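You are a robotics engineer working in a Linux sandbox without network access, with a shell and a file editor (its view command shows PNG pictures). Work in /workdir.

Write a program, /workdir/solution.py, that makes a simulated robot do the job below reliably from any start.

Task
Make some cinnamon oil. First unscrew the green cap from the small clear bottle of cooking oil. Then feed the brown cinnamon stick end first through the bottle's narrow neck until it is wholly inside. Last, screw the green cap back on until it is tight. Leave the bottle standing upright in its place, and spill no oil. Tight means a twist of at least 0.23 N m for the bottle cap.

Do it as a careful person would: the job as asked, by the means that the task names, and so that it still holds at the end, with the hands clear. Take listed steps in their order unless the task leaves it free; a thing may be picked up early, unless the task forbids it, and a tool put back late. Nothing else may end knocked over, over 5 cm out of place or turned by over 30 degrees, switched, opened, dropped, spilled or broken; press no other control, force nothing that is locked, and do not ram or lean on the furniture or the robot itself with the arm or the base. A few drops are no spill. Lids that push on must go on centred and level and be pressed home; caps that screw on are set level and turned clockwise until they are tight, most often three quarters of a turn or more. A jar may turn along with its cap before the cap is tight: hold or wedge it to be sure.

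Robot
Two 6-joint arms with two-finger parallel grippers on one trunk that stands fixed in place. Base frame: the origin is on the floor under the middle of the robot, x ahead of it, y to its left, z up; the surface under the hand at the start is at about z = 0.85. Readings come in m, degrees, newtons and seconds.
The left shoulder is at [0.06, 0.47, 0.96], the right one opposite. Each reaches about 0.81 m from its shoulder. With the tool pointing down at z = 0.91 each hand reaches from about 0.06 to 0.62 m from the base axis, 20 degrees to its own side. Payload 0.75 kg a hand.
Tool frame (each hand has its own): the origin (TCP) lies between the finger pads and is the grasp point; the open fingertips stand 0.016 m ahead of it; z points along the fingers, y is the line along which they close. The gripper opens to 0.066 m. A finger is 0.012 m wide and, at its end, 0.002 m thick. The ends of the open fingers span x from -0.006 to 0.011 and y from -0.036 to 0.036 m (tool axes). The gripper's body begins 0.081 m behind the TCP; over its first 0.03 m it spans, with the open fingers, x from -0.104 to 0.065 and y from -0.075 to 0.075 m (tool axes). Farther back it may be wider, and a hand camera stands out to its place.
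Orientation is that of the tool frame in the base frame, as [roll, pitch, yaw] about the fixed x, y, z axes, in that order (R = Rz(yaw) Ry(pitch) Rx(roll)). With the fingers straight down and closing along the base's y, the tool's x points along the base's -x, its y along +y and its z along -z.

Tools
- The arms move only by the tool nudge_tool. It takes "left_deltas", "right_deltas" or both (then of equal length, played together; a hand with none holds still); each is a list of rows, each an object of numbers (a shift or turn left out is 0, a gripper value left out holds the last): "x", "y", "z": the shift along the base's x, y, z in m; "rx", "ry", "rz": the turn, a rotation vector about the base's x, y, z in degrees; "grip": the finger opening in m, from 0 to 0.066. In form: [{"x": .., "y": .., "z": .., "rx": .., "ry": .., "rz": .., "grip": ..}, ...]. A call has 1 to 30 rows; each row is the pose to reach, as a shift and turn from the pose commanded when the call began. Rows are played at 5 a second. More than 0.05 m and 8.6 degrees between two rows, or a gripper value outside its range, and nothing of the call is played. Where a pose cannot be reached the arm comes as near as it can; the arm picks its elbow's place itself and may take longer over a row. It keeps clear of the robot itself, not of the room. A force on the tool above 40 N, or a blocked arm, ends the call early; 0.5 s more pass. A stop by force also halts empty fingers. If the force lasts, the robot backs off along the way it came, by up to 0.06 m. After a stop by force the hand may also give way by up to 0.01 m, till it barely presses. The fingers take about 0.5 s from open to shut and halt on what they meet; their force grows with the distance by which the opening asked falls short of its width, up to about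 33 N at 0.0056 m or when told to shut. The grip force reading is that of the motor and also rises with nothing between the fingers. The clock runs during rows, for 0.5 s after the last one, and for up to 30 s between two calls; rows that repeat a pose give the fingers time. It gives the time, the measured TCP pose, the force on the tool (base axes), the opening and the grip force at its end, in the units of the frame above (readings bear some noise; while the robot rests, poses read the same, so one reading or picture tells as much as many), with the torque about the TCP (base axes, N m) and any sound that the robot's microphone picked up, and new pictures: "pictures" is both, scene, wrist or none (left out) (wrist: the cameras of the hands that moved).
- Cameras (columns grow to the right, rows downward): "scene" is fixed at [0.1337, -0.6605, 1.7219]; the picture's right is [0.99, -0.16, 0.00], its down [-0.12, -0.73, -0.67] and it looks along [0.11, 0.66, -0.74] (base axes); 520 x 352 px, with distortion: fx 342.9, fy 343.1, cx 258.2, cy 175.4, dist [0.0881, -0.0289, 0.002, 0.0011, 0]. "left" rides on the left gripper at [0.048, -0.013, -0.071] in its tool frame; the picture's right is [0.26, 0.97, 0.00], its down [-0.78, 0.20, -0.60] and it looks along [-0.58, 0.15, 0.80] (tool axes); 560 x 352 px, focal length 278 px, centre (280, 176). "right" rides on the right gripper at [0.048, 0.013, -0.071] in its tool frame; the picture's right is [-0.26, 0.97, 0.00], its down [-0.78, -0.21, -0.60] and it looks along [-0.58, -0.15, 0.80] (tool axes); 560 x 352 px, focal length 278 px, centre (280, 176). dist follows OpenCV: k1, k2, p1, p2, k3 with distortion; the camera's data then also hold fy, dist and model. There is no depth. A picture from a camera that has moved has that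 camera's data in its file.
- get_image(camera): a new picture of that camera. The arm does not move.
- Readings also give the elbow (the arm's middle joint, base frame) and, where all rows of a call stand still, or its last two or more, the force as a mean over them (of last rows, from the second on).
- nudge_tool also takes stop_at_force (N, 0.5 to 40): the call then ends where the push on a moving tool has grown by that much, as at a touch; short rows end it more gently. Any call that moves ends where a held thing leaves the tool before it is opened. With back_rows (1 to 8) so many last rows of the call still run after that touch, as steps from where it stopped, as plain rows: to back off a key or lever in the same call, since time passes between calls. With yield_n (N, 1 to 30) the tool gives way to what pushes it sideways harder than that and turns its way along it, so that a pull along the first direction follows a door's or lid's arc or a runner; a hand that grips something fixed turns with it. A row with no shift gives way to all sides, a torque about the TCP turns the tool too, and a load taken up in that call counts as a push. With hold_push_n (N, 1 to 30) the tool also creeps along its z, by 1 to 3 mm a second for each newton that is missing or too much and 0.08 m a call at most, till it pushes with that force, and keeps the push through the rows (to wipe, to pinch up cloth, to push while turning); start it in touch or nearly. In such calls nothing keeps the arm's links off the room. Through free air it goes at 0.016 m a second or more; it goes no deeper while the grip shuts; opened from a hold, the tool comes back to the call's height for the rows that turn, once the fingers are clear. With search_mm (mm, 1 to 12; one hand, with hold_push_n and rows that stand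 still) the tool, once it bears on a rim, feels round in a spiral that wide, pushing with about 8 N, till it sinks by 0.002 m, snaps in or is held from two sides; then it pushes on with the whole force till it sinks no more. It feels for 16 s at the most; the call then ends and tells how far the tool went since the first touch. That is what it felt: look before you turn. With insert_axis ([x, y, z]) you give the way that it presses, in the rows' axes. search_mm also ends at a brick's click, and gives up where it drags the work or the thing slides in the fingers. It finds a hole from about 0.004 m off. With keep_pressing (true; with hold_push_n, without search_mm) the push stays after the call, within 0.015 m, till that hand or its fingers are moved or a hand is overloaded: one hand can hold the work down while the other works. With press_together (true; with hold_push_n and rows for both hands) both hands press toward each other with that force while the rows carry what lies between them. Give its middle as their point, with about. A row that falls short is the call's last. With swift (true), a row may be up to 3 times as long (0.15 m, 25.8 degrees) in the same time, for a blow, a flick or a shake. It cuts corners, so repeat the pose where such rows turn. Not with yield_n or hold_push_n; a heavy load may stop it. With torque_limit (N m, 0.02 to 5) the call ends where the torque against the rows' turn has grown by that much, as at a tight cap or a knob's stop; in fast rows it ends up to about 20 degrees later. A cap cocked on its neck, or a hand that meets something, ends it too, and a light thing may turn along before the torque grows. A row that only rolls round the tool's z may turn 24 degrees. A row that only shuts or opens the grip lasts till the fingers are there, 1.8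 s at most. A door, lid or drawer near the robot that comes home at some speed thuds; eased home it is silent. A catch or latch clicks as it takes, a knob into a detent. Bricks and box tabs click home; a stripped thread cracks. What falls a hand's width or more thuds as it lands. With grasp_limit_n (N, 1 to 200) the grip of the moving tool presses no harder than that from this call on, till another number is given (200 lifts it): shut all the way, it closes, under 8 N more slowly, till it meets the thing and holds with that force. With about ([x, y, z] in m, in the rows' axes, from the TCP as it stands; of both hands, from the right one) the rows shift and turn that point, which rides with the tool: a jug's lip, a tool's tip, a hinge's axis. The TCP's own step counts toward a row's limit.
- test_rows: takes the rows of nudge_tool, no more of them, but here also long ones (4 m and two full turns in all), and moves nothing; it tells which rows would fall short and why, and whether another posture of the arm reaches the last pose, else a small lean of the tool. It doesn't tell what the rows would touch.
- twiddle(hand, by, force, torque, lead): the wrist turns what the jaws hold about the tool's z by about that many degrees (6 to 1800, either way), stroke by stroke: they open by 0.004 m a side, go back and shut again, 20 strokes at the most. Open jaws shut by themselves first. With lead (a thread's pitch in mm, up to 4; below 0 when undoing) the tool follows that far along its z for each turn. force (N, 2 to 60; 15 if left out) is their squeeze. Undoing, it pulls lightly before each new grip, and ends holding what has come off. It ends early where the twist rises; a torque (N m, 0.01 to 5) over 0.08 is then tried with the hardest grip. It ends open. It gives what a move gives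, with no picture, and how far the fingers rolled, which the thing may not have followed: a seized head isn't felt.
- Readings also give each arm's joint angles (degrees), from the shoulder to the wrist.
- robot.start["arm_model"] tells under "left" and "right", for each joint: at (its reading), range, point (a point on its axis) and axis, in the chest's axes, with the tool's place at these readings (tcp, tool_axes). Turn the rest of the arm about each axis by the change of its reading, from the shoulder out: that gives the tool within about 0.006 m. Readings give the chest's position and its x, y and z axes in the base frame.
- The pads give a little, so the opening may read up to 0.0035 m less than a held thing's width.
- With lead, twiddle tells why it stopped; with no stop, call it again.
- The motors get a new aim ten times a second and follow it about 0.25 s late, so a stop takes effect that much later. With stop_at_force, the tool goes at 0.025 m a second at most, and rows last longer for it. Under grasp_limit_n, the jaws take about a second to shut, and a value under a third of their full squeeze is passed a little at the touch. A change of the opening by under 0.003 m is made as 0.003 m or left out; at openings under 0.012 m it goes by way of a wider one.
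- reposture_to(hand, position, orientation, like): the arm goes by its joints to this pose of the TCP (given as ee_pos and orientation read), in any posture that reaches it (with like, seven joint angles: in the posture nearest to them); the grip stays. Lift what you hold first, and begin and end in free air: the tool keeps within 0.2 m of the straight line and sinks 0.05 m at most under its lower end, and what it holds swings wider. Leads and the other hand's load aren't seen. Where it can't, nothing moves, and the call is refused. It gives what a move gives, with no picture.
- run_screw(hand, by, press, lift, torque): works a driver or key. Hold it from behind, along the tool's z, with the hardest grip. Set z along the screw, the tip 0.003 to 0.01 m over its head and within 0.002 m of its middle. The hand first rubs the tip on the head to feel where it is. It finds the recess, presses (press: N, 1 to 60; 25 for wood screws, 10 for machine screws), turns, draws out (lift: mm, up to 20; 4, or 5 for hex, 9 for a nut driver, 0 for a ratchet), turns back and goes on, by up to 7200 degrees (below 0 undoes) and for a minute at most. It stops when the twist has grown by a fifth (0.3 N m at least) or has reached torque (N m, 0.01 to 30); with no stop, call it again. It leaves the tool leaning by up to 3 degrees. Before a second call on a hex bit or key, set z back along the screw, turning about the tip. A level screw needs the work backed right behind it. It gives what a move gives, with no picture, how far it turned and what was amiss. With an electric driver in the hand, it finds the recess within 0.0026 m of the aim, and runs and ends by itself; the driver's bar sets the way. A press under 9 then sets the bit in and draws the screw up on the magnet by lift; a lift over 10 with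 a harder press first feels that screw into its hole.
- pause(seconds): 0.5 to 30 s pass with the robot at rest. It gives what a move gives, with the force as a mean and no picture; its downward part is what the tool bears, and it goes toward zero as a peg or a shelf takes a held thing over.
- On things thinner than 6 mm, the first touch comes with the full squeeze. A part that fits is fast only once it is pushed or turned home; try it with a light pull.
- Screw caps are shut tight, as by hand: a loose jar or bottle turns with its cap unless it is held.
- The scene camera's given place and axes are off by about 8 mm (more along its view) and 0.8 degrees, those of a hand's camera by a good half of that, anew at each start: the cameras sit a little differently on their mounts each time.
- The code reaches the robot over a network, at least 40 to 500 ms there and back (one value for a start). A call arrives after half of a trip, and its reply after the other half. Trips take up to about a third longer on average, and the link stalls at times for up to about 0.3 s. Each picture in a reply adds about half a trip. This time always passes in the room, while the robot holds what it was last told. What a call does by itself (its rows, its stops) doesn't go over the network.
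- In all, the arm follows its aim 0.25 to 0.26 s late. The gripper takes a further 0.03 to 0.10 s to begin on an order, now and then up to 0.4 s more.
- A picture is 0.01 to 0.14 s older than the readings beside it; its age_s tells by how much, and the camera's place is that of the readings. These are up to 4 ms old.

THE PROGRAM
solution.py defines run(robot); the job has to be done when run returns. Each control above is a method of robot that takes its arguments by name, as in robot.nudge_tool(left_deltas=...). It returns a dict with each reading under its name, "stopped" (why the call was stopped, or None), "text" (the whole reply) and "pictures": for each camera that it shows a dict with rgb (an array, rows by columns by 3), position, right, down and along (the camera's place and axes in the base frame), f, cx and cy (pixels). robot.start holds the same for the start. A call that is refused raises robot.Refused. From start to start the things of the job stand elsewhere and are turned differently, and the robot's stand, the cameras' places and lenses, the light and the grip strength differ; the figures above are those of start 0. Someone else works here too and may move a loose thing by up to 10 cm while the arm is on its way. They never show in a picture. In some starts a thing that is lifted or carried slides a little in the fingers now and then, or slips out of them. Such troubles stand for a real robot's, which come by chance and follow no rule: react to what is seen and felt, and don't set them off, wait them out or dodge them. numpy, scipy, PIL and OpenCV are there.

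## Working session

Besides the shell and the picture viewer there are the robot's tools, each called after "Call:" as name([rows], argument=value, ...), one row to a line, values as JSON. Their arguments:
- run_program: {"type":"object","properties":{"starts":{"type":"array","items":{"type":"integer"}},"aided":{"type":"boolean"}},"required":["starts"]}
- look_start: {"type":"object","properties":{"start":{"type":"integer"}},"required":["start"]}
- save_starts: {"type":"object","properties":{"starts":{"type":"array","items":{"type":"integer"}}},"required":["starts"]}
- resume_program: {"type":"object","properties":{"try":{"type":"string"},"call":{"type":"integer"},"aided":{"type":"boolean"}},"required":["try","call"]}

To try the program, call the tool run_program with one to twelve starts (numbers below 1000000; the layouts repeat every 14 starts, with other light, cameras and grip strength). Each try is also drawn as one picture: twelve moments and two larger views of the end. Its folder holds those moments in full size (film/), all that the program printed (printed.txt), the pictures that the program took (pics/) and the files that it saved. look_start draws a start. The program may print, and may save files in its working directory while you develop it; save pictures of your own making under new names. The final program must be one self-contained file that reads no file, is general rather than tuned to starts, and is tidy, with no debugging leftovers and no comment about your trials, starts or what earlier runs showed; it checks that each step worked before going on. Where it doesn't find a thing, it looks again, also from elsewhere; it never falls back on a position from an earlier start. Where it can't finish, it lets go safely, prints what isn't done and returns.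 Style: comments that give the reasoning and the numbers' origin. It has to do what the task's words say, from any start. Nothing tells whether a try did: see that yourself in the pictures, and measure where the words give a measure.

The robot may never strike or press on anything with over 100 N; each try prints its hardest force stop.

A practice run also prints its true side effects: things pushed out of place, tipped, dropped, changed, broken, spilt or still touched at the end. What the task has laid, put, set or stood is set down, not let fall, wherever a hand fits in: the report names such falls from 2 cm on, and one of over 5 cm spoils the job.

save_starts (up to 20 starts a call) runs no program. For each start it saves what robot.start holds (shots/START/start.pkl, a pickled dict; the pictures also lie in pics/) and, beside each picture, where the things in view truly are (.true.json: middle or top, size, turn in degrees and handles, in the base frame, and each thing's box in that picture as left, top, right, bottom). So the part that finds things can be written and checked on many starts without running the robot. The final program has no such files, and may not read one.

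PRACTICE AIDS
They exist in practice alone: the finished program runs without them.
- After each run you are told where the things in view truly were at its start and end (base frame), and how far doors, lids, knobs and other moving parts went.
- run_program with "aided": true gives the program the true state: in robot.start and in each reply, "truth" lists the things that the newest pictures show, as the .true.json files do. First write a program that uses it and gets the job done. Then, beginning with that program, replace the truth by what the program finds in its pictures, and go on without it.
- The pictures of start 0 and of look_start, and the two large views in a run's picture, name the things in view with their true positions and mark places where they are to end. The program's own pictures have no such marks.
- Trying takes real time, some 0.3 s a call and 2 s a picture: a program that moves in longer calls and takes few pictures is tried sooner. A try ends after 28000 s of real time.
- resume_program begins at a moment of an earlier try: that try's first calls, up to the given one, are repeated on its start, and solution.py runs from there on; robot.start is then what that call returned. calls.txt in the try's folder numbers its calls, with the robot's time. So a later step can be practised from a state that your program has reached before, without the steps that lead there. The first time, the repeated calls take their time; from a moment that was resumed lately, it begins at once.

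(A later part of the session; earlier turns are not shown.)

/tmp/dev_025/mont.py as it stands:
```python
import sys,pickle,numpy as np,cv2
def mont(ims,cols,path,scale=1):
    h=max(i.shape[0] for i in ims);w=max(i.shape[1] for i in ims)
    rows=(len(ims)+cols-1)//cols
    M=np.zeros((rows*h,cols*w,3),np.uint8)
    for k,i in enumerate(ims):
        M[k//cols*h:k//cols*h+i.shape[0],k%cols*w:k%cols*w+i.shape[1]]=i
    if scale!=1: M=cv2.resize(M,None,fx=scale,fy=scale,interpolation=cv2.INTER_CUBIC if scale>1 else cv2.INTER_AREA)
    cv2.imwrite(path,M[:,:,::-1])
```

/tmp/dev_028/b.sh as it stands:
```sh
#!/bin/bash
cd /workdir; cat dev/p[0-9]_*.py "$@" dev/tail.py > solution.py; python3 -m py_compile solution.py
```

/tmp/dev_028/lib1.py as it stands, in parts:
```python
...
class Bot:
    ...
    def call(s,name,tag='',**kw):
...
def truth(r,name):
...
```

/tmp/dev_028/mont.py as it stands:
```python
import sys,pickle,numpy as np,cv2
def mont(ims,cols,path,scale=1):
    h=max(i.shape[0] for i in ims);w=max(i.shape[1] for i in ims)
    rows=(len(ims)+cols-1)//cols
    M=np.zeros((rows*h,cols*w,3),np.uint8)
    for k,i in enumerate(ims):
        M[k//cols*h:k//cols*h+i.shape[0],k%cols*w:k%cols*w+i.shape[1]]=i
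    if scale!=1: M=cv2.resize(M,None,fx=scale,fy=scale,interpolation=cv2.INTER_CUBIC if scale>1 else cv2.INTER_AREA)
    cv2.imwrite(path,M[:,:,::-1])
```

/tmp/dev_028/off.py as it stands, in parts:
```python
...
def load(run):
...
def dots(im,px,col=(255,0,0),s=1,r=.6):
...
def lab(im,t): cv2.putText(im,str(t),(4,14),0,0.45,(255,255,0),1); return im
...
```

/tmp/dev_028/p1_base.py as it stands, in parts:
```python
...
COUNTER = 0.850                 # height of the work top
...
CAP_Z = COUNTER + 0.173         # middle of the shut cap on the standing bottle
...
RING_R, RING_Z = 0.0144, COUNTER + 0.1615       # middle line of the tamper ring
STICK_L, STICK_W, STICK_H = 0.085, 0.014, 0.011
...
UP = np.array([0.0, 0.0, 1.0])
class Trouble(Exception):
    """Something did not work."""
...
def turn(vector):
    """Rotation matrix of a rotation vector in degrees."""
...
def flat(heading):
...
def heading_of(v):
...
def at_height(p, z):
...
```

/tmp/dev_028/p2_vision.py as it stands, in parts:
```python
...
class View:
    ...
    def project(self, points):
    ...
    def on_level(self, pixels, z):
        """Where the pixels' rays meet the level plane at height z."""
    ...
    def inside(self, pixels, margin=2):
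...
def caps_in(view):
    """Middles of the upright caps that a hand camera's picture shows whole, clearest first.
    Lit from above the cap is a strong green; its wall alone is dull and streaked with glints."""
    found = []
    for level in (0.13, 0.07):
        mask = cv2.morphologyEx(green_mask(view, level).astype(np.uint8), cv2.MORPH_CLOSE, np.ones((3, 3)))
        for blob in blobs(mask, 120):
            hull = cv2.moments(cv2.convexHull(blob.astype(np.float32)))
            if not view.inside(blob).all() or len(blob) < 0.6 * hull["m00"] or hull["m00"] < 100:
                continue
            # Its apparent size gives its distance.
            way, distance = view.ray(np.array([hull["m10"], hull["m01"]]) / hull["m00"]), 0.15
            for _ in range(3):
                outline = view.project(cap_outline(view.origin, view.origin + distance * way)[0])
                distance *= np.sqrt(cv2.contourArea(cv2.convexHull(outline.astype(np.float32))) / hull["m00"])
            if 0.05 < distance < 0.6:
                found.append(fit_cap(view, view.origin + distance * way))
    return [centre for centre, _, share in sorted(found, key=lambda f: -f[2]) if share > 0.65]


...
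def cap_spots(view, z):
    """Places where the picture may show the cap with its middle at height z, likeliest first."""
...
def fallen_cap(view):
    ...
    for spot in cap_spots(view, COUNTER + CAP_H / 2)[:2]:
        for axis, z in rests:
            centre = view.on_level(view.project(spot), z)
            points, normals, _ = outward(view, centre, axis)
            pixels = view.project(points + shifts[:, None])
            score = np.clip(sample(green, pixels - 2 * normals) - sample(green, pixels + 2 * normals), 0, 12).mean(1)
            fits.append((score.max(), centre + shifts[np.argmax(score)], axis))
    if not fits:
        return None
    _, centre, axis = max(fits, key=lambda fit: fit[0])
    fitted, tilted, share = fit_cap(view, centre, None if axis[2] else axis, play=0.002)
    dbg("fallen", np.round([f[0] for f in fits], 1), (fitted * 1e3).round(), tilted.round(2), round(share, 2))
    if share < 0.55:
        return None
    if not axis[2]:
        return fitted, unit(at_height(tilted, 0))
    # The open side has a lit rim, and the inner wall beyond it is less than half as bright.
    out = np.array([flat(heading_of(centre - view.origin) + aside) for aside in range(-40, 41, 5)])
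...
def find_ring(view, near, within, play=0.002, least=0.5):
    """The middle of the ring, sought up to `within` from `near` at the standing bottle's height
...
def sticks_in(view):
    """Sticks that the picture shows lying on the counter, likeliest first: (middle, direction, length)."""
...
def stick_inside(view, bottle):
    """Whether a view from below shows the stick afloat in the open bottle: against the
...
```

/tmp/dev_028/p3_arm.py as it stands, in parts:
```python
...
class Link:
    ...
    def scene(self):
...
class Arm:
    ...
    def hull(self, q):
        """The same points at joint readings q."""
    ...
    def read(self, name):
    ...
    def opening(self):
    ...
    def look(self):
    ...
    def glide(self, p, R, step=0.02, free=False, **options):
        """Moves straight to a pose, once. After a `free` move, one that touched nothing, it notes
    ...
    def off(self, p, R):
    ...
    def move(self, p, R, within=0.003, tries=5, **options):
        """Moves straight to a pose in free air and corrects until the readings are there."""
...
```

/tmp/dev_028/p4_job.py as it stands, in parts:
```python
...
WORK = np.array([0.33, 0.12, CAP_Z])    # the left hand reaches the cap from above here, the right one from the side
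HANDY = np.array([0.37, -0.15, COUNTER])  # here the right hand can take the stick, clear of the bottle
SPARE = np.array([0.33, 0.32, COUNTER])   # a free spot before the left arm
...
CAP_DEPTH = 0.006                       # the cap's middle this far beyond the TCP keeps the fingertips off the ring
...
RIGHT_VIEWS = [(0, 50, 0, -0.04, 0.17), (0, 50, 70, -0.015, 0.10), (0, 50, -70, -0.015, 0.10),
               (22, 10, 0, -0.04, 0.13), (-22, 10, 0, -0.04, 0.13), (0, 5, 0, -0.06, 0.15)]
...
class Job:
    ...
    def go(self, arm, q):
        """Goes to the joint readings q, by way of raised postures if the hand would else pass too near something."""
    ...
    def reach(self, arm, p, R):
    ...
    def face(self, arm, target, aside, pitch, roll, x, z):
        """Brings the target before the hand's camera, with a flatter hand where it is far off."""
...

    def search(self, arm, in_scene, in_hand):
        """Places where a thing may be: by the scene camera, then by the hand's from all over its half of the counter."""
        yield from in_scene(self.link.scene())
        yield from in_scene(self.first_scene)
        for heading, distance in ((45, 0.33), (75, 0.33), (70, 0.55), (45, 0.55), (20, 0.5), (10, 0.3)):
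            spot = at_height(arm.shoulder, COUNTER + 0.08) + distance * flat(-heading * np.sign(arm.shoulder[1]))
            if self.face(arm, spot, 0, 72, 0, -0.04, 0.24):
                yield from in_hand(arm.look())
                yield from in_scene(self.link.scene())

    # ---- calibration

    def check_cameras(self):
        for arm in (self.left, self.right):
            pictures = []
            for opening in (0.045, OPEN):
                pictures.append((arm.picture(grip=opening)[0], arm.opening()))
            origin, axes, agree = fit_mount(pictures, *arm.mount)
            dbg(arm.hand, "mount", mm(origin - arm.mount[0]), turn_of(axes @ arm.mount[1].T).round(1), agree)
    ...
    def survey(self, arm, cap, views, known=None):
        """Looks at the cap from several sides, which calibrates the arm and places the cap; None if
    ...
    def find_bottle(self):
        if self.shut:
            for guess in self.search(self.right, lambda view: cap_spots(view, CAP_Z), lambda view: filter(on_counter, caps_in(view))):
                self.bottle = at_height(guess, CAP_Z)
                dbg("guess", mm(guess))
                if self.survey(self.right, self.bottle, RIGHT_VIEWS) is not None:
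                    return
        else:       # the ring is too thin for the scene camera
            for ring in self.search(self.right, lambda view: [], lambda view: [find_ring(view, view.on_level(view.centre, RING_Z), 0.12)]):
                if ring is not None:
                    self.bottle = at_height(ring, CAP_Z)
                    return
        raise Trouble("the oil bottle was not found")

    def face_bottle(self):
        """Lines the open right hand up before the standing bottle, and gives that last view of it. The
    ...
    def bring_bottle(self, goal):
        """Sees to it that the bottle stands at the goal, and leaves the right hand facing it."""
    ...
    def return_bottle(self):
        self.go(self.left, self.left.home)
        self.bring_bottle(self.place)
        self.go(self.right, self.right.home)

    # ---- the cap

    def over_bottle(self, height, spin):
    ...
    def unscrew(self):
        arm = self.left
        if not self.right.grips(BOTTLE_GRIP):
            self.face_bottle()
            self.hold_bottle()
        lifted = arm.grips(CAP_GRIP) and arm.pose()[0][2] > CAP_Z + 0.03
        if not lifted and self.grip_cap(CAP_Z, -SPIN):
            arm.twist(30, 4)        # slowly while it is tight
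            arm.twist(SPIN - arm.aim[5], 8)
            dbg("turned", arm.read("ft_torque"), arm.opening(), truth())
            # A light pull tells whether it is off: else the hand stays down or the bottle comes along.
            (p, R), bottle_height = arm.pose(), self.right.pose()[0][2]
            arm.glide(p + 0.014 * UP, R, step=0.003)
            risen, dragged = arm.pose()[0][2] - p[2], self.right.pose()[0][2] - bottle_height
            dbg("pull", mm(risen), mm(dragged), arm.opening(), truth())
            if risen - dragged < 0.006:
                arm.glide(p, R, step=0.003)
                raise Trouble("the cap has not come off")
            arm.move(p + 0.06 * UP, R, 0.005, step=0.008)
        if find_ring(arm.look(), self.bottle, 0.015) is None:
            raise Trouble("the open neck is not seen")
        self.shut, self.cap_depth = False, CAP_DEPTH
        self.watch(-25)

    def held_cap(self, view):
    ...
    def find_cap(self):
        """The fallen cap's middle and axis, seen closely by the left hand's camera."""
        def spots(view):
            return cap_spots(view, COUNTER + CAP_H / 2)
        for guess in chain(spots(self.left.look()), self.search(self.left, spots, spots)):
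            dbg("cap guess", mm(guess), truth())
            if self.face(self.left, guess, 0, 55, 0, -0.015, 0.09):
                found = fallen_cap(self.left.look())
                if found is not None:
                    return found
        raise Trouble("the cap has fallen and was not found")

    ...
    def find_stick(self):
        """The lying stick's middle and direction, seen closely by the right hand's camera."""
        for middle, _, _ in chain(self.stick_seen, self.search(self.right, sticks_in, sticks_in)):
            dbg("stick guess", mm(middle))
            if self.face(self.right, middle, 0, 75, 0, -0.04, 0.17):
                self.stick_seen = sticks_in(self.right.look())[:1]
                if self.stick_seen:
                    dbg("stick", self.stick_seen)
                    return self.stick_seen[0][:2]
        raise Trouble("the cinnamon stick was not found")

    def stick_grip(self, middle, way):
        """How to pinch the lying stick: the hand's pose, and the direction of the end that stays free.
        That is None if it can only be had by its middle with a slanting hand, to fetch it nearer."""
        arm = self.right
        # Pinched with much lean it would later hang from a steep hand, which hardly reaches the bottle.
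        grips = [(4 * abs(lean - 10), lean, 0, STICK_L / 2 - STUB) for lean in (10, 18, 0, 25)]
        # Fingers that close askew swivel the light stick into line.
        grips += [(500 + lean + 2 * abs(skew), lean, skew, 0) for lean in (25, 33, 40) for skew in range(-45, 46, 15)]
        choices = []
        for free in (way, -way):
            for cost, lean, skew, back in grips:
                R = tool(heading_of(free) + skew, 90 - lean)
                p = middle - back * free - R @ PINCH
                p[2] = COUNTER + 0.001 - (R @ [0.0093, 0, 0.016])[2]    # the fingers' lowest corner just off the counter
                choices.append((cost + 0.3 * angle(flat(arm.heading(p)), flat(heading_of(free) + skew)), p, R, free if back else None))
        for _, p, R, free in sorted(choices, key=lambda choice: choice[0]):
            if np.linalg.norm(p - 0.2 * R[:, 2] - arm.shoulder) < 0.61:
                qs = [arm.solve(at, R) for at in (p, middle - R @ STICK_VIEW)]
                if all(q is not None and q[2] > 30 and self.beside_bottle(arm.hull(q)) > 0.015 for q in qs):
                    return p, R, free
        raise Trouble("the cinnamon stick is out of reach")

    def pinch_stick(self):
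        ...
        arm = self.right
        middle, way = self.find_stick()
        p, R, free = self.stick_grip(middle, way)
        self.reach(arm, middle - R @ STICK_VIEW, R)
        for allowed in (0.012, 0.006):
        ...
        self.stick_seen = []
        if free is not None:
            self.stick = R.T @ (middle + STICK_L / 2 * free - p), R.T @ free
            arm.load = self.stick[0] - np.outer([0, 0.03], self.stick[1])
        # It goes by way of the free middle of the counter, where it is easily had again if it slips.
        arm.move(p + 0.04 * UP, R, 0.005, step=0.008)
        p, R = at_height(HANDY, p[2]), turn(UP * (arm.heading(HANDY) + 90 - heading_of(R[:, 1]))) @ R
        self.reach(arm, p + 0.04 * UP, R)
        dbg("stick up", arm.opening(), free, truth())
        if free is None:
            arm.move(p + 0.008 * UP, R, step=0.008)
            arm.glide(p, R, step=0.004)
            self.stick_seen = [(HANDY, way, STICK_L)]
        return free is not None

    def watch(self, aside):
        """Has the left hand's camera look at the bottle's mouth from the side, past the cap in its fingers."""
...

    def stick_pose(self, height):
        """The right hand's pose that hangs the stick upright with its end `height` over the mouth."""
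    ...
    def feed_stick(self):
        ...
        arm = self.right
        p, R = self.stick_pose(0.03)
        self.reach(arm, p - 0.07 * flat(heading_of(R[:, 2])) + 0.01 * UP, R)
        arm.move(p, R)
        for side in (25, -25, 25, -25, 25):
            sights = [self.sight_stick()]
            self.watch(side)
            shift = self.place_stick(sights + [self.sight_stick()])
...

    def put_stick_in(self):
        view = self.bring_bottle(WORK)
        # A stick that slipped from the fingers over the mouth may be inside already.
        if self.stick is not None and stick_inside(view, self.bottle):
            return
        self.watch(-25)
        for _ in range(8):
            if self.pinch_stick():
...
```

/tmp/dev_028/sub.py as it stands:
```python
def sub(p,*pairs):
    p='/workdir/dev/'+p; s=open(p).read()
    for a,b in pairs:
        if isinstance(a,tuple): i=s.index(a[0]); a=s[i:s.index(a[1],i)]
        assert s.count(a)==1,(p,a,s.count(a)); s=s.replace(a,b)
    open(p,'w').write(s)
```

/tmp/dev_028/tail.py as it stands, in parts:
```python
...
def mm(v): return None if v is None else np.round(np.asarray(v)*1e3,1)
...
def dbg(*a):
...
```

```bash
cd /workdir/dev && python3 - <<'E'
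import sys; sys.path.insert(0,'/workdir/dev')
from sub import sub
sub('p2_vision.py',
("    for level in (0.13, 0.07):\n","    for level in (0.13, 0.07, 0.045):\n"),
("""            if not view.inside(blob).all() or len(blob) < 0.6 * hull["m00"] or hull["m00"] < 100:
                continue
""","""            if not view.inside(blob).all() or len(blob) < 0.6 * hull["m00"] or hull["m00"] < 100:
                continue        # cut off, or hollow like the bare tamper ring
"""),
("if share > 0.65]","if share > 0.55]"))
sub('p4_job.py',
("""HANDY = np.array""","""ASIDE = np.array([0.44, -0.04, CAP_Z])    # a second place for the bottle, should the stick lie too near the first
HANDY = np.array"""),
("""            for guess in self.search(self.right, lambda view: cap_spots(view, CAP_Z), lambda view: filter(on_counter, caps_in(view))):
                self.bottle = at_height(guess, CAP_Z)
                dbg("guess", mm(guess))
                if self.survey(self.right, self.bottle, RIGHT_VIEWS) is not None:
                    return
        else:       # the ring is too thin for the scene camera
            for ring in self.search(self.right, lambda view: [], lambda view: [find_ring(view, view.on_level(view.centre, RING_Z), 0.12)]):
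                if ring is not None:
                    self.bottle = at_height(ring, CAP_Z)
                    return
""","""            for self.bottle in self.search(self.right, lambda view: cap_spots(view, CAP_Z)):
                dbg("guess", mm(self.bottle))
                if self.survey(self.right, self.bottle, RIGHT_VIEWS) is not None:
                    return
        else:       # the ring is too thin for the scene camera
            for view in self.sweep(self.right):
                ring = find_ring(view, view.on_level(view.centre, RING_Z), 0.12)
                if ring is not None:
                    self.bottle = at_height(ring, CAP_Z)
                    return
"""),
(("    def search(self, arm, in_scene, in_hand):","    # ---- calibration"),
'''    def sweep(self, arm):
        """The hand camera's views from all over its half of the counter."""
        for heading, distance in ((45, 0.33), (75, 0.33), (70, 0.55), (45, 0.55), (20, 0.5), (10, 0.3)):
            spot = at_height(arm.shoulder, COUNTER + 0.08) + distance * flat(-heading * np.sign(arm.shoulder[1]))
            if self.face(arm, spot, 0, 72, 0, -0.04, 0.24):
                yield arm.look()

    def search(self, arm, finder):
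        """What `finder` finds in the scene camera's pictures, then in the hand's. The arm may have been
        hiding the thing from the scene camera, so that looks again after each move."""
        yield from finder(self.link.scene())
        yield from finder(self.first_scene)
        for view in self.sweep(arm):
            yield from finder(view)
            yield from finder(self.link.scene())

'''),
("self.search(self.left, spots, spots)","self.search(self.left, spots)"),
("self.search(self.right, sticks_in, sticks_in)","self.search(self.right, sticks_in)"),
('''"""The lying stick's middle and direction, seen closely by the right hand's camera."""''','''"""The lying stick's middle and direction, seen closely by the right hand's camera; or None."""'''),
('''        raise Trouble("the cinnamon stick was not found")
''','''        return None
'''),
('''        """How to pinch the lying stick: the hand's pose, and the direction of the end that stays free.
        That is None if it can only be had by its middle with a slanting hand, to fetch it nearer."""''',
'''        """How to pinch the lying stick, if there is a way: the hand's pose, and the direction of the end that
        stays free. That is None if it can only be had by its middle with a slanting hand, to fetch it nearer."""'''),
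('''        raise Trouble("the cinnamon stick is out of reach")
''','''        return None
'''),
('''        middle, way = self.find_stick()
        p, R, free = self.stick_grip(middle, way)
''','''        found = self.find_stick()
        grip = found and self.stick_grip(*found)
        if not grip:
            # The bottle may be hiding it, or leave the hand no room beside it.
            near = found[0] if found else WORK
            self.bring_bottle(max((WORK, ASIDE), key=lambda spot: np.linalg.norm(spot - near)))
            raise Trouble("the cinnamon stick was not found within reach")
        (middle, way), (p, R, free) = found, grip
'''),
(("        if free is not None:\n            self.stick = R.T","    def watch("),
'''        if free is not None:
            self.stick = R.T @ (middle + STICK_L / 2 * free - p), R.T @ free
            arm.load = self.stick[0] - np.outer([0, 0.03], self.stick[1])
        arm.move(p + 0.04 * UP, R, 0.005, step=0.008)
        dbg("stick up", arm.opening(), free, truth())
        if free is None:
            # Lay it down again nearer by, pointing away from the shoulder.
            p, R = at_height(HANDY, p[2]), turn(UP * (arm.heading(HANDY) + 90 - heading_of(R[:, 1]))) @ R
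            self.reach(arm, p + 0.04 * UP, R)
            arm.move(p + 0.008 * UP, R, step=0.008)
            arm.glide(p, R, step=0.004)
            self.stick_seen = [(HANDY, way, STICK_L)]
        return free is not None

'''),
('''        self.shut, self.cap_depth = False, CAP_DEPTH
        self.watch(-25)
''','''        self.shut, self.cap_depth = False, CAP_DEPTH
'''),
('''        p, R = self.stick_pose(0.03)
        self.reach(arm, p - 0.07 * flat(heading_of(R[:, 2])) + 0.01 * UP, R)
        arm.move(p, R)
''','''        p, R = self.stick_pose(0.03)
        # The stick swings wide as the hand turns over, so that ends a hand's width short of the bottle.
        self.reach(arm, p - 0.11 * flat(heading_of(R[:, 2])), R)
        self.watch(-25)
        arm.move(p, R)
'''),
('''        view = self.bring_bottle(WORK)
        # A stick that slipped from the fingers over the mouth may be inside already.
        if self.stick is not None and stick_inside(view, self.bottle):
            return
        self.watch(-25)
''','''        self.go(self.left, self.left.home)
        view = self.face_bottle()
        # A stick that slipped from the fingers over the mouth may be inside already.
        if self.stick is not None and stick_inside(view, self.bottle):
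            return
'''))
E
cat > x7.py <<'E'

_feed=Job.feed_stick
def _f(job):
    if not hasattr(job,'_dropped'):
        job._dropped=1
        import random
        r=random.Random(int(abs(job.left.zero[3])*1e6))
        p,R=job.stick_pose(0.03)
        job.reach(job.right,p-0.11*flat(heading_of(R[:,2])),R)
        job.right.move(p+r.uniform(.03,.05)*flat(r.uniform(0,360)),R)
        job.right.grip(0.04); job.link.call("pause",seconds=3); job.link.scene(); dbg("DROPPED",truth())
        raise Trouble("test drop")
    _feed(job)
Job.feed_stick=_f
E
cd /workdir; dev/b.sh dev/x7.py; sed -n '/def pinch_stick/,/def watch/p' dev/p4_job.py
```

```text
    def pinch_stick(self):
        """Goes down to the stick and pinches it, unless the looks on the way show that it has been moved.
        Tells whether it is now held by one end."""
        arm = self.right
        found = self.find_stick()
        grip = found and self.stick_grip(*found)
        if not grip:
            # The bottle may be hiding it, or leave the hand no room beside it.
            near = found[0] if found else WORK
            self.bring_bottle(max((WORK, ASIDE), key=lambda spot: np.linalg.norm(spot - near)))
            raise Trouble("the cinnamon stick was not found within reach")
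        (middle, way), (p, R, free) = found, grip
        self.reach(arm, middle - R @ STICK_VIEW, R)
        for allowed in (0.012, 0.006):
            self.stick_seen = sticks_in(arm.look())[:1]
            dbg("stick close", [(mm(m - middle), round(abs(w @ way), 3), mm(l)) for m, w, l in self.stick_seen], free, truth())
            if not self.stick_seen or np.linalg.norm(self.stick_seen[0][0] - middle) > allowed or abs(self.stick_seen[0][1] @ way) < 0.98:
                return False
            p, middle = p + self.stick_seen[0][0] - middle, self.stick_seen[0][0]
            arm.move(p - 0.02 * R[:, 2], R, 0.002, grip=0.05, step=0.01)
        for _ in range(2):
            arm.glide(p, R, step=0.005)
        dbg("down", mm(arm.pose()[0] - p), arm.read("force"))
        arm.grip(0.0, 15)       # half the full squeeze: rolled bark is brittle
        p, R = arm.pose()
        dbg("stick grip", arm.opening(), arm.read("gripper_force"), truth())
        if not arm.grips(STICK_GRIP):
            return False
        self.stick_seen = []
        if free is not None:
            self.stick = R.T @ (middle + STICK_L / 2 * free - p), R.T @ free
            arm.load = self.stick[0] - np.outer([0, 0.03], self.stick[1])
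        arm.move(p + 0.04 * UP, R, 0.005, step=0.008)
        dbg("stick up", arm.opening(), free, truth())
        if free is None:
            # Lay it down again nearer by, pointing away from the shoulder.
            p, R = at_height(HANDY, p[2]), turn(UP * (arm.heading(HANDY) + 90 - heading_of(R[:, 1]))) @ R
            self.reach(arm, p + 0.04 * UP, R)
            arm.move(p + 0.008 * UP, R, step=0.008)
            arm.glide(p, R, step=0.004)
            self.stick_seen = [(HANDY, way, STICK_L)]
        return free is not None

    def watch(self, aside):
```

Call:
run_program(starts=[46,45,43,50,55,39], aided=true)

```text
start 46: the program ran to its end; ended at 461 s after 269 calls; force stops 0; side effects: none; picture: runs/031_start46/film.png
truly, at the start (base frame, m): cooking oil bottle middle [0.336, 0.114, 0.939], turned 50.0 degrees; cinnamon stick middle [0.466, -0.178, 0.856], turned 178.0 degrees; saucepan lid middle [0.55, 0.617, 0.965], turned 90.0 degrees; bottle cap middle [0.336, 0.114, 1.023], turned 50.0 degrees; saucepan middle [0.55, 0.7, 0.899], turned 90.0 degrees; teaspoon middle [0.59, -0.64, 0.857], turned 90.0 degrees
truly, at the end (base frame, m): cooking oil bottle middle [0.334, 0.119, 0.939], turned 51.0 degrees; bottle cap middle [0.334, 0.119, 1.023], turned 117.0 degrees; teaspoon middle [0.59, -0.64, 0.857], turned 90.0 degrees
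Setback in putting the cinnamon stick in: test drop.
Setback in putting the cinnamon stick in: the cinnamon stick was not found within reach.
Done: the stick is in the oil, the cap is tight and the bottle stands in its place.

start 45: the program ran to its end; ended at 888 s after 555 calls; force stops 0; side effects: none; picture: runs/031_start45/film.png
truly, at the start (base frame, m): cooking oil bottle middle [0.397, 0.108, 0.939], turned 91.0 degrees; cinnamon stick middle [0.398, -0.294, 0.856], turned 40.0 degrees; saucepan lid middle [0.5, 0.617, 0.965], turned 90.0 degrees; saucepan middle [0.5, 0.7, 0.899], turned 90.0 degrees; bottle cap middle [0.397, 0.108, 1.023], turned 91.0 degrees; teaspoon middle [0.54, -0.64, 0.857], turned 90.0 degrees
truly, at the end (base frame, m): cooking oil bottle middle [0.398, 0.107, 0.939], turned 90.0 degrees; cinnamon stick middle [0.349, 0.052, 0.856], turned 140.0 degrees; saucepan lid middle [0.5, 0.617, 0.965], turned 90.0 degrees; saucepan middle [0.5, 0.7, 0.899], turned 90.0 degrees; bottle cap middle [0.398, 0.107, 1.024], turned 154.0 degrees; teaspoon middle [0.54, -0.64, 0.857], turned 90.0 degrees
Setback in putting the cinnamon stick in: test drop.
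Setback in putting the cinnamon stick in: the cinnamon stick was not found within reach.
Setback in putting the cinnamon stick in: the cinnamon stick could not be picked up.
Setback in putting the cinnamon stick in: the cinnamon stick could not be picked up.
Setback in putting the cinnamon stick in: the cinnamon stick could not be picked up.
Not done: putting the cinnamon stick in.

start 43: the program ran to its end; ended at 712 s after 457 calls; force stops 0; side effects: none; picture: runs/031_start43/film.png
truly, at the start (base frame, m): cooking oil bottle middle [0.497, 0.099, 0.939], turned 145.0 degrees; cinnamon stick middle [0.477, -0.046, 0.856], turned 45.0 degrees; bottle cap middle [0.497, 0.099, 1.023], turned 145.0 degrees; teaspoon middle [0.54, -0.64, 0.857], turned 90.0 degrees; dahlia middle [0.66, 0.288, 0.952], turned -1.0 degrees
truly, at the end (base frame, m): cooking oil bottle middle [0.499, 0.1, 0.939], turned 146.0 degrees; bottle cap middle [0.499, 0.1, 1.024], turned -146.0 degrees; teaspoon middle [0.54, -0.64, 0.857], turned 90.0 degrees
Setback in putting the cinnamon stick in: test drop.
Setback in putting the cinnamon stick in: the cinnamon stick could not be picked up.
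Setback in putting the cinnamon stick in: the cinnamon stick could not be picked up.
Setback in putting the cinnamon stick in: the cinnamon stick could not be picked up.
Done: the stick is in the oil, the cap is tight and the bottle stands in its place.

start 50: the program ran to its end; ended at 592 s after 294 calls; force stops 0; side effects: none; picture: runs/031_start50/film.png
truly, at the start (base frame, m): cooking oil bottle middle [0.423, 0.092, 0.939], turned -46.0 degrees; cinnamon stick middle [0.326, -0.064, 0.856], turned 37.0 degrees; saucepan lid middle [0.5, 0.667, 0.965], turned 90.0 degrees; teaspoon middle [0.54, -0.59, 0.857], turned 90.0 degrees; saucepan middle [0.5, 0.75, 0.899], turned 90.0 degrees; bottle cap middle [0.423, 0.092, 1.023], turned -46.0 degrees; dahlia middle [0.66, 0.338, 0.952], turned -1.0 degrees; bud vase middle [0.633, 0.35, 0.917], turned 0.0 degrees
truly, at the end (base frame, m): cooking oil bottle middle [0.423, 0.09, 0.939], turned -41.0 degrees; teaspoon middle [0.54, -0.59, 0.857], turned 90.0 degrees; bottle cap middle [0.423, 0.09, 1.024], turned 22.0 degrees
Setback in putting the cinnamon stick in: test drop.
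Done: the stick is in the oil, the cap is tight and the bottle stands in its place.

start 55: the program ran to its end; ended at 547 s after 336 calls; force stops 0; side effects: none; picture: runs/031_start55/film.png
truly, at the start (base frame, m): cooking oil bottle middle [0.444, 0.06, 0.939], turned 152.0 degrees; cinnamon stick middle [0.418, -0.16, 0.856], turned 31.0 degrees; saucepan lid middle [0.5, 0.717, 0.965], turned 90.0 degrees; teaspoon middle [0.54, -0.54, 0.857], turned 90.0 degrees; dahlia middle [0.66, 0.388, 0.952], turned -1.0 degrees; saucepan middle [0.5, 0.8, 0.899], turned 90.0 degrees; bud vase middle [0.633, 0.4, 0.917], turned 0.0 degrees
truly, at the end (base frame, m): cooking oil bottle middle [0.445, 0.062, 0.939], turned 150.0 degrees; cinnamon stick middle [0.388, 0.132, 0.892], turned -89.0 degrees; teaspoon middle [0.54, -0.54, 0.857], turned 90.0 degrees; dahlia middle [0.66, 0.388, 0.952], turned -1.0 degrees; saucepan middle [0.5, 0.8, 0.899], turned 90.0 degrees; bud vase middle [0.633, 0.4, 0.917], turned 0.0 degrees
Setback in putting the cinnamon stick in: test drop.
Setback in putting the cinnamon stick in: the cinnamon stick was not found within reach.
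Setback in putting the cinnamon stick in: the cinnamon stick was not found within reach.
Setback in putting the cinnamon stick in: the cinnamon stick was not found within reach.
Setback in putting the cinnamon stick in: the cinnamon stick was not found within reach.
Setback in screwing the cap on tight: the cap is not seen in the left hand.
Not done: putting the cinnamon stick in.

start 39: the program ran to its end; ended at 1275 s after 807 calls; force stops 0; side effects: oil tipped; oil was pushed out of place; picture: runs/031_start39/film.png
truly, at the start (base frame, m): cooking oil bottle middle [0.462, 0.034, 0.939], turned 21.0 degrees; cinnamon stick middle [0.429, -0.101, 0.856], turned -97.0 degrees; saucepan lid middle [0.5, 0.717, 0.965], turned 90.0 degrees; teaspoon middle [0.54, -0.54, 0.857], turned 90.0 degrees; dahlia middle [0.66, 0.388, 0.952], turned -1.0 degrees; saucepan middle [0.5, 0.8, 0.899], turned 90.0 degrees; bud vase middle [0.633, 0.4, 0.917], turned 0.0 degrees
truly, at the end (base frame, m): cooking oil bottle middle [0.462, -0.099, 0.877], turned 36.0 degrees; cinnamon stick middle [0.408, 0.027, 0.856], turned 32.0 degrees; saucepan lid middle [0.5, 0.717, 0.965], turned 90.0 degrees; teaspoon middle [0.54, -0.54, 0.857], turned 90.0 degrees; dahlia middle [0.66, 0.388, 0.952], turned -1.0 degrees; saucepan middle [0.5, 0.8, 0.899], turned 90.0 degrees; bud vase middle [0.633, 0.4, 0.917], turned 0.0 degrees
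Setback in putting the cinnamon stick in: test drop.
Setback in putting the cinnamon stick in: the cinnamon stick could not be picked up.
Setback in putting the cinnamon stick in: the cinnamon stick could not be picked up.
Setback in putting the cinnamon stick in: the cinnamon stick could not be picked up.
Setback in putting the cinnamon stick in: the cinnamon stick could not be picked up.
Setback in standing the bottle in its place: the oil bottle was not found.
Setback in standing the bottle in its place: the oil bottle was not found.
Setback in standing the bottle in its place: the oil bottle was not found.
Setback in standing the bottle in its place: the oil bottle was not found.
Setback in standing the bottle in its place: the oil bottle was not found.
Not done: putting the cinnamon stick in, standing the bottle in its place.
```

```bash
cd /workdir && for s in 45 43; do echo "== $s"; sed -n '/DROPPED/,$p' runs/031_start$s/dbg.txt | grep -E "DROPPED|stick close|stick grip|stick \[|TROUBLE|down|SOUND" | sed 's/bot(.*//; s/array//g; s/np.float64//g' | cut -c1-200 | head -24; done
```

```text
== 45
[218 185s] DROPPED coo(335,122,939 y97 t0) cin(308,84,892 y-110 t90) 
[218 185s] TROUBLE test drop coo(335,122,939 y97 t0) cin(308,84,892 y-110 t90) 
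[232 197s] stick [(([0.3184, 0.1387, 0.8555]), ([0.327, 0.945, 0.   ]), 0.1078091451105571)]
[290 241s] set down [440.7 -39.5 934. ] 0.0502 coo(446,-41,939 y80 t0) cin(349,52,856 y140 t123) 
[303 251s] TROUBLE the cinnamon stick was not found within reach coo(446,-41,939 y80 t0) cin(349,52,856 y140 t123) 
[314 260s] stick [(([0.3411, 0.0512, 0.8555]), ([ 0.763 , -0.6464, -0.    ]), 0.08665779396510091)]
[318 264s] stick close [(([ 1.,  3., -0.]), 1.0, 82.3)] None coo(446,-41,939 y80 t0) cin(349,52,856 y140 t123) 
[323 267s] stick close [] None coo(446,-41,939 y80 t0) cin(349,52,856 y140 t123) 
[334 275s] stick [(([0.3405, 0.0517, 0.8555]), ([ 0.7499, -0.6616, -0.    ]), 0.08604395957056506)]
[338 279s] stick close [(([ 1.4,  2.5, -0. ]), 1.0, 86.6)] None coo(446,-41,939 y80 t0) cin(349,52,856 y140 t123) 
[343 282s] stick close [] None coo(446,-41,939 y80 t0) cin(349,52,856 y140 t123) 
[354 290s] stick [(([0.3409, 0.0515, 0.8555]), ([ 0.7522, -0.659 , -0.    ]), 0.08699535003794714)]
[358 294s] stick close [(([ 1.4,  2.4, -0. ]), 1.0, 88.3)] None coo(446,-41,939 y80 t0) cin(349,52,856 y140 t123) 
[363 297s] stick close [] None coo(446,-41,939 y80 t0) cin(349,52,856 y140 t123) 
[374 306s] stick [(([0.3408, 0.0521, 0.8555]), ([ 0.7603, -0.6496, -0.    ]), 0.08651999103209781)]
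[378 309s] stick close [(([ 1. ,  2.2, -0. ]), 1.0, 87.3)] None coo(446,-41,939 y80 t0) cin(349,52,856 y140 t123) 
[383 313s] stick close [] None coo(446,-41,939 y80 t0) cin(349,52,856 y140 t123) 
[402 326s] stick [(([0.3401, 0.0527, 0.8555]), ([-0.7586,  0.6516,  0.    ]), 0.08660664645700789)]
[406 330s] stick close [(([ 1.2,  2. , -0. ]), 1.0, 86.4)] None coo(446,-41,939 y80 t0) cin(349,52,856 y140 t123) 
[419 340s] stick close [] None coo(446,-41,939 y80 t0) cin(349,52,856 y140 t123) 
[428 347s] stick [(([0.3408, 0.0517, 0.8555]), ([ 0.752 , -0.6591, -0.    ]), 0.08650200164070881)]
[432 351s] stick close [(([ 0.2,  3.1, -0. ]), 1.0, 86.2)] None coo(446,-41,939 y80 t0) cin(349,52,856 y140 t123) 
[445 360s] stick close [] None coo(446,-41,939 y80 t0) cin(349,52,856 y140 t123) 
[454 367s] stick [(([0.3406, 0.0516, 0.8555]), ([ 0.7552, -0.6555, -0.    ]), 0.08654229840420646)]
== 43
[211 178s] DROPPED coo(343,114,939 y157 t0) cin(345,4,856 y115 t123) 
[211 178s] TROUBLE test drop coo(343,114,939 y157 t0) cin(345,4,856 y115 t123) 
[225 190s] stick [(([0.3351, 0.0073, 0.8555]), ([-0.4069,  0.9135,  0.    ]), 0.0850998507972445)]
[229 192s] stick close [(([ 4.4, -6.7, -0. ]), 1.0, 84.6)] [-0.4069  0.9135  0.    ] coo(343,114,939 y157 t0) cin(345,4,856 y115 t123) 
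[242 202s] stick close [(([-3.3,  8.2, -0. ]), 1.0, 94.4)] [-0.4069  0.9135  0.    ] coo(343,114,939 y157 t0) cin(345,4,856 y115 t123) 
[250 208s] stick [(([0.3355, 0.0068, 0.8555]), ([-0.4112,  0.9115,  0.    ]), 0.0845994732200557)]
[254 210s] stick close [(([ 4. , -6.3, -0. ]), 1.0, 84.4)] [-0.4112  0.9115  0.    ] coo(343,114,939 y157 t0) cin(345,4,856 y115 t123) 
[259 213s] stick close [(([-3.5,  8.4, -0. ]), 1.0, 90.2)] [-0.4112  0.9115  0.    ] coo(343,114,939 y157 t0) cin(345,4,856 y115 t123) 
[267 219s] stick [(([0.3356, 0.0071, 0.8555]), ([-0.408,  0.913,  0.   ]), 0.08468025830868423)]
[271 222s] stick close [(([  5.6, -10. ,  -0. ]), 1.0, 80.3)] [-0.408  0.913  0.   ] coo(343,114,939 y157 t0) cin(345,4,856 y115 t123) 
[276 224s] stick close [(([-4.8, 10.6, -0. ]), 1.0, 89.4)] [-0.408  0.913  0.   ] coo(343,114,939 y157 t0) cin(345,4,856 y115 t123) 
[284 231s] stick [(([0.3353, 0.0073, 0.8555]), ([-0.4081,  0.9129,  0.    ]), 0.08530179036450794)]
[288 233s] stick close [(([ 4.6, -7.4, -0. ]), 1.0, 84.2)] [-0.4081  0.9129  0.    ] coo(343,114,939 y157 t0) cin(345,4,856 y115 t123) 
[293 236s] stick close [(([-3.7,  8.1, -0. ]), 1.0, 89.9)] [-0.4081  0.9129  0.    ] coo(343,114,939 y157 t0) cin(345,4,856 y115 t123) 
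[301 242s] stick [(([0.3353, 0.0073, 0.8555]), ([-0.4099,  0.9121,  0.    ]), 0.08505180157050624)]
[305 245s] stick close [(([ 3.4, -5.2, -0. ]), 1.0, 86.6)] [-0.4099  0.9121  0.    ] coo(343,114,939 y157 t0) cin(345,4,856 y115 t123) 
[310 248s] stick close [(([-2.3,  5.9, -0. ]), 1.0, 93.2)] [-0.4099  0.9121  0.    ] coo(343,114,939 y157 t0) cin(345,4,856 y115 t123) 
[318 254s] stick [(([0.3352, 0.0071, 0.8555]), ([-0.4078,  0.9131,  0.    ]), 0.08490027492225416)]
[322 256s] stick close [(([ 4.3, -6.5, -0. ]), 1.0, 84.7)] [-0.4078  0.9131  0.    ] coo(343,114,939 y157 t0) cin(345,4,856 y115 t123) 
[327 259s] stick close [(([-3.3,  7.2, -0. ]), 1.0, 93.6)] [-0.4078  0.9131  0.    ] coo(343,114,939 y157 t0) cin(345,4,856 y115 t123) 
[335 265s] stick [(([0.3353, 0.007 , 0.8555]), ([-0.4084,  0.9128,  0.    ]), 0.08481037487983831)]
[339 268s] stick close [(([ 4.4, -6.8, -0. ]), 1.0, 84.2)] [-0.4084  0.9128  0.    ] coo(343,114,939 y157 t0) cin(345,4,856 y115 t123) 
[346 272s] stick close [(([-3.1,  7.3, -0. ]), 1.0, 93.1)] [-0.4084  0.9128  0.    ] coo(343,114,939 y157 t0) cin(345,4,856 y115 t123) 
[354 278s] stick [(([0.3358, 0.0074, 0.8555]), ([-0.4081,  0.9129,  0.    ]), 0.08500573584935976)]
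```

```bash
cd /workdir && for s in 39 55; do echo "== $s"; sed -n '/DROPPED/,$p' runs/031_start$s/dbg.txt | grep -E "DROPPED|stick close|stick grip|TROUBLE|down|SOUND|=====" | sed 's/bot(.*//; s/array//g; s/np.float64//g' | cut -c1-200 | awk 'NR<8 || /TROUBLE|SOUND|=====|set down/' | head -30; done; sed -n '/===== return_bottle/,$p' runs/031_start39/dbg.txt | grep -v "go fine" | cut -c1-200 | head -20
```

```text
== 39
[257 233s] DROPPED coo(327,123,939 y34 t0) cin(398,29,856 y50 t123) 
[257 233s] TROUBLE test drop coo(327,123,939 y34 t0) cin(398,29,856 y50 t123) 
[276 252s] stick close [(([ 1.6,  0.9, -0. ]), 1.0, 88.4)] None coo(327,123,939 y34 t0) cin(398,29,856 y50 t123) 
[281 255s] stick close [] None coo(327,123,939 y34 t0) cin(398,29,856 y50 t123) 
[302 271s] stick close [(([ 1.6,  1. , -0. ]), 1.0, 83.1)] None coo(327,123,939 y34 t0) cin(398,29,856 y50 t123) 
[307 275s] stick close [] None coo(327,123,939 y34 t0) cin(398,29,856 y50 t123) 
[320 286s] stick close [] [0.0064 1.     0.    ] coo(327,123,939 y34 t0) cin(398,29,856 y50 t123) 
[410 356s] TROUBLE the cinnamon stick could not be picked up coo(327,123,939 y34 t0) cin(398,29,856 y50 t123) 
[610 518s] TROUBLE the cinnamon stick could not be picked up coo(327,123,939 y34 t0) cin(398,29,856 y50 t123) 
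[806 674s] TROUBLE the cinnamon stick could not be picked up coo(327,123,939 y34 t0) cin(398,29,856 y50 t123) 
[946 788s] TROUBLE the cinnamon stick could not be picked up coo(327,123,939 y34 t0) cin(398,29,856 y50 t123) 
[946 788s] ===== screw_on call 482
[1063 891s] ===== return_bottle call 539
[1126 944s] set down [464.4  32.1 946. ] 0.0504 coo(462,34,951 y19 t1) cin(416,21,856 y34 t125) 
[1129 948s] SOUND heard: thud
[1199 999s] TROUBLE the oil bottle was not found coo(462,-99,877 y36 t90) cin(408,27,856 y32 t123) 
[1267 1052s] TROUBLE the oil bottle was not found coo(462,-99,877 y36 t90) cin(408,27,856 y32 t123) 
[1335 1106s] TROUBLE the oil bottle was not found coo(462,-99,877 y36 t90) cin(408,27,856 y32 t123) 
[1405 1161s] TROUBLE the oil bottle was not found coo(462,-99,877 y36 t90) cin(408,27,856 y32 t123) 
[1475 1216s] TROUBLE the oil bottle was not found coo(462,-99,877 y36 t90) cin(408,27,856 y32 t123) 
== 55
[207 181s] DROPPED coo(352,113,939 y161 t0) cin(388,132,892 y-89 t90) 
[207 181s] TROUBLE test drop coo(352,113,939 y161 t0) cin(388,132,892 y-89 t90) 
[344 279s] set down [440.7 -38.7 934.4] 0.0499 coo(457,-50,939 y144 t1) cin(388,132,892 y-89 t90) 
[357 289s] TROUBLE the cinnamon stick was not found within reach coo(458,-49,939 y144 t0) cin(388,132,892 y-89 t90) 
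[374 304s] TROUBLE the cinnamon stick was not found within reach coo(458,-49,939 y144 t0) cin(388,132,892 y-89 t90) 
[391 320s] TROUBLE the cinnamon stick was not found within reach coo(458,-49,939 y144 t0) cin(388,132,892 y-89 t90) 
[407 335s] TROUBLE the cinnamon stick was not found within reach coo(458,-49,939 y144 t0) cin(388,132,892 y-89 t90) 
[407 335s] ===== screw_on call 208
[463 374s] set down [330.4 121.6 936. ] 0.0502 coo(349,112,939 y161 t1) cin(388,132,892 y-89 t90) 
[495 397s] TROUBLE the cap is not seen in the left hand coo(350,113,939 y161 t0) cin(388,132,892 y-89 t90) 
[616 489s] ===== return_bottle call 303
[671 532s] set down [424.4  69.8 935. ] 0.0505 coo(445,61,939 y150 t1) cin(388,132,892 y-89 t90) 
[1063 891s] ===== return_bottle call 539
[1063 891s] go left [  0. -19.  91.  -0. 109.   0.] 1 room 0.020
[1075 903s] before bottle [ 329.7  119.7 1024.7] moved 2.0 coo(327,121,939 y34 t0) cin(398,29,856 y50 t123) bot(327,121,1023 y97 t0)
[1083 912s] bottle grip 0.0504 33.0 coo(328,121,939 y33 t0) cin(398,29,856 y50 t123) bot(328,121,1024 y97 t0)
[1093 918s] stage 0.87 [329.  119.9 948.9] coo(327,121,953 y34 t0) cin(398,29,856 y50 t123) bot(327,121,1038 y97 t0)
[1098 921s] stage 0.8 [358.3 101.2 952.1] coo(356,102,956 y30 t0) cin(398,29,856 y50 t123) bot(357,102,1041 y94 t0)
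[1103 925s] stage 0.85 [382.9  83.9 949.1] coo(381,85,953 y28 t0) cin(398,29,856 y50 t123) bot(381,86,1038 y91 t0)
[1108 928s] stage 0.8 [409.5  66.9 951.1] coo(407,69,955 y25 t0) cin(398,29,856 y50 t123) bot(407,68,1040 y88 t0)
[1113 932s] stage 0.8 [437.1  48.2 946.6] coo(435,50,951 y22 t0) cin(409,23,856 y38 t123) bot(436,50,1036 y85 t0)
[1118 935s] stage 0.86 [464.2  31.5 951.1] coo(463,33,956 y19 t0) cin(416,19,856 y34 t123) bot(463,33,1040 y83 t0)
[1126 944s] set down [464.4  32.1 946. ] 0.0504 coo(462,34,951 y19 t1) cin(416,21,856 y34 t125) bot(462,32,1035 y83 t1)
[1129 948s] SOUND heard: thud
[1140 955s] guess [ 437.6 -248.7 1023. ]
[1140 955s] go right [ 30. -36. 118.   1.  58.   1.] 2 room 0.027
[1145 960s] no cap
[1145 960s] guess [ 454.8   16.6 1023. ]
[1145 960s] go right [51. -0. 86.  1. 54.  1.] 1 room 0.027
[1149 964s] no cap
[1149 964s] go right [ 45. -36. 107.   1.  91.   1.] 1 room 0.027
[1154 966s] guess [ 437.9 -248.9 1023. ]
```

```bash
cd /workdir && cat > /tmp/t6.py <<'E'
import sys; sys.path.insert(0,'/workdir/dev')
exec(open('/workdir/dev/off.py').read().split("if __name__")[0])
ims=[]
for run,ks in (('031_start45',(232,323)),('031_start43',(254,259)),('031_start39',(281,320))):
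    L,V=load(run)
    for i in ks:
        k=max(k for k in V if k<=i); v=V[k]; ims.append(lab(v.rgb.copy(),f'{run} {k}'))
mont(ims,2,'/workdir/dev/m.png',1)
E
python3 /tmp/t6.py
```

```text
(no output)
```

View /workdir/dev/m.png

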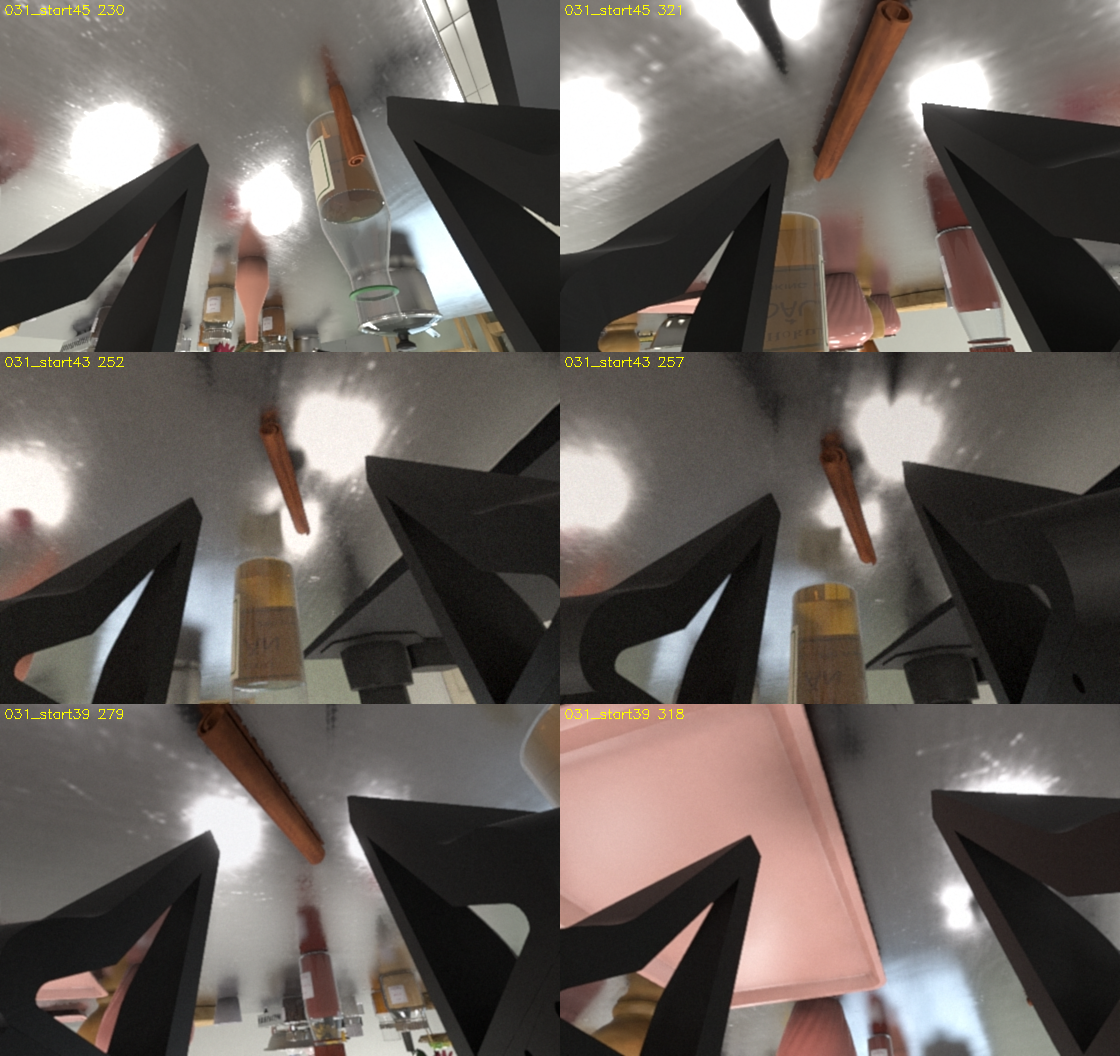

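```bash
cd /workdir && sed -n '/DROPPED/,$p' runs/031_start39/dbg.txt | grep -E "stick guess|stick \[|stick close" | sed 's/coo(.*//; s/array//g; s/np.float64//g' | cut -c1-150 | sed -n 1,22p; cat > /tmp/t6.py <<'E'
import sys; sys.path.insert(0,'/workdir/dev')
exec(open('/workdir/dev/off.py').read().split("if __name__")[0])
ims=[]
L,V=load('031_start39')
for k in [k for k in V if 308<=k<=316]:
    v=V[k]; im=v.rgb.copy()
    for m,w,l in sticks_in(v): dots(im,v.project(m+np.linspace(-.04,.04,9)[:,None]*w),(0,255,0),r=1.5)
    ims.append(lab(im,k))
mont(ims,2,'/workdir/dev/m.png',1)
E
python3 /tmp/t6.py
```

```text
[266 242s] stick guess [393.7  14.3 855.5]
[272 249s] stick [(([0.3975, 0.0253, 0.8555]), ([0.6522, 0.758 , 0.    ]), 0.08777395551920328)]
[276 252s] stick close [(([ 1.6,  0.9, -0. ]), 1.0, 88.4)] None 
[281 255s] stick close [] None 
[286 259s] stick guess [ 422.3 -115.3  855.5]
[294 265s] stick guess [394.1  21.6 855.5]
[298 268s] stick [(([0.3979, 0.0252, 0.8555]), ([0.6544, 0.7562, 0.    ]), 0.0875690027883742)]
[302 271s] stick close [(([ 1.6,  1. , -0. ]), 1.0, 83.1)] None 
[307 275s] stick close [] None 
[312 279s] stick guess [ 422.3 -115.3  855.5]
[316 282s] stick [(([ 0.5972, -0.2883,  0.8555]), ([-0.0064, -1.    , -0.    ]), 0.08947335971019248)]
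[320 286s] stick close [] [0.0064 1.     0.    ] 
[321 286s] stick guess [393.6  14.4 855.5]
[325 289s] stick [(([0.3981, 0.0253, 0.8555]), ([0.6514, 0.7587, 0.    ]), 0.08762597152084732)]
[329 292s] stick close [(([ 0.4,  0.4, -0. ]), 1.0, 88.1)] None 
[336 298s] stick close [] None 
[341 302s] stick guess [ 422.3 -115.3  855.5]
[345 305s] stick [(([ 0.5972, -0.2894,  0.8555]), ([-0.01, -1.  , -0.  ]), 0.09020824335081398)]
[349 308s] stick close [] [0.01 1.   0.  ] 
[350 308s] stick guess [391.6  12.1 855.5]
[354 312s] stick [(([0.398 , 0.0257, 0.8555]), ([0.6517, 0.7584, 0.    ]), 0.08834841359975741)]
[358 314s] stick close [(([ 0.8,  0.1, -0. ]), 1.0, 88.5)] None 
```

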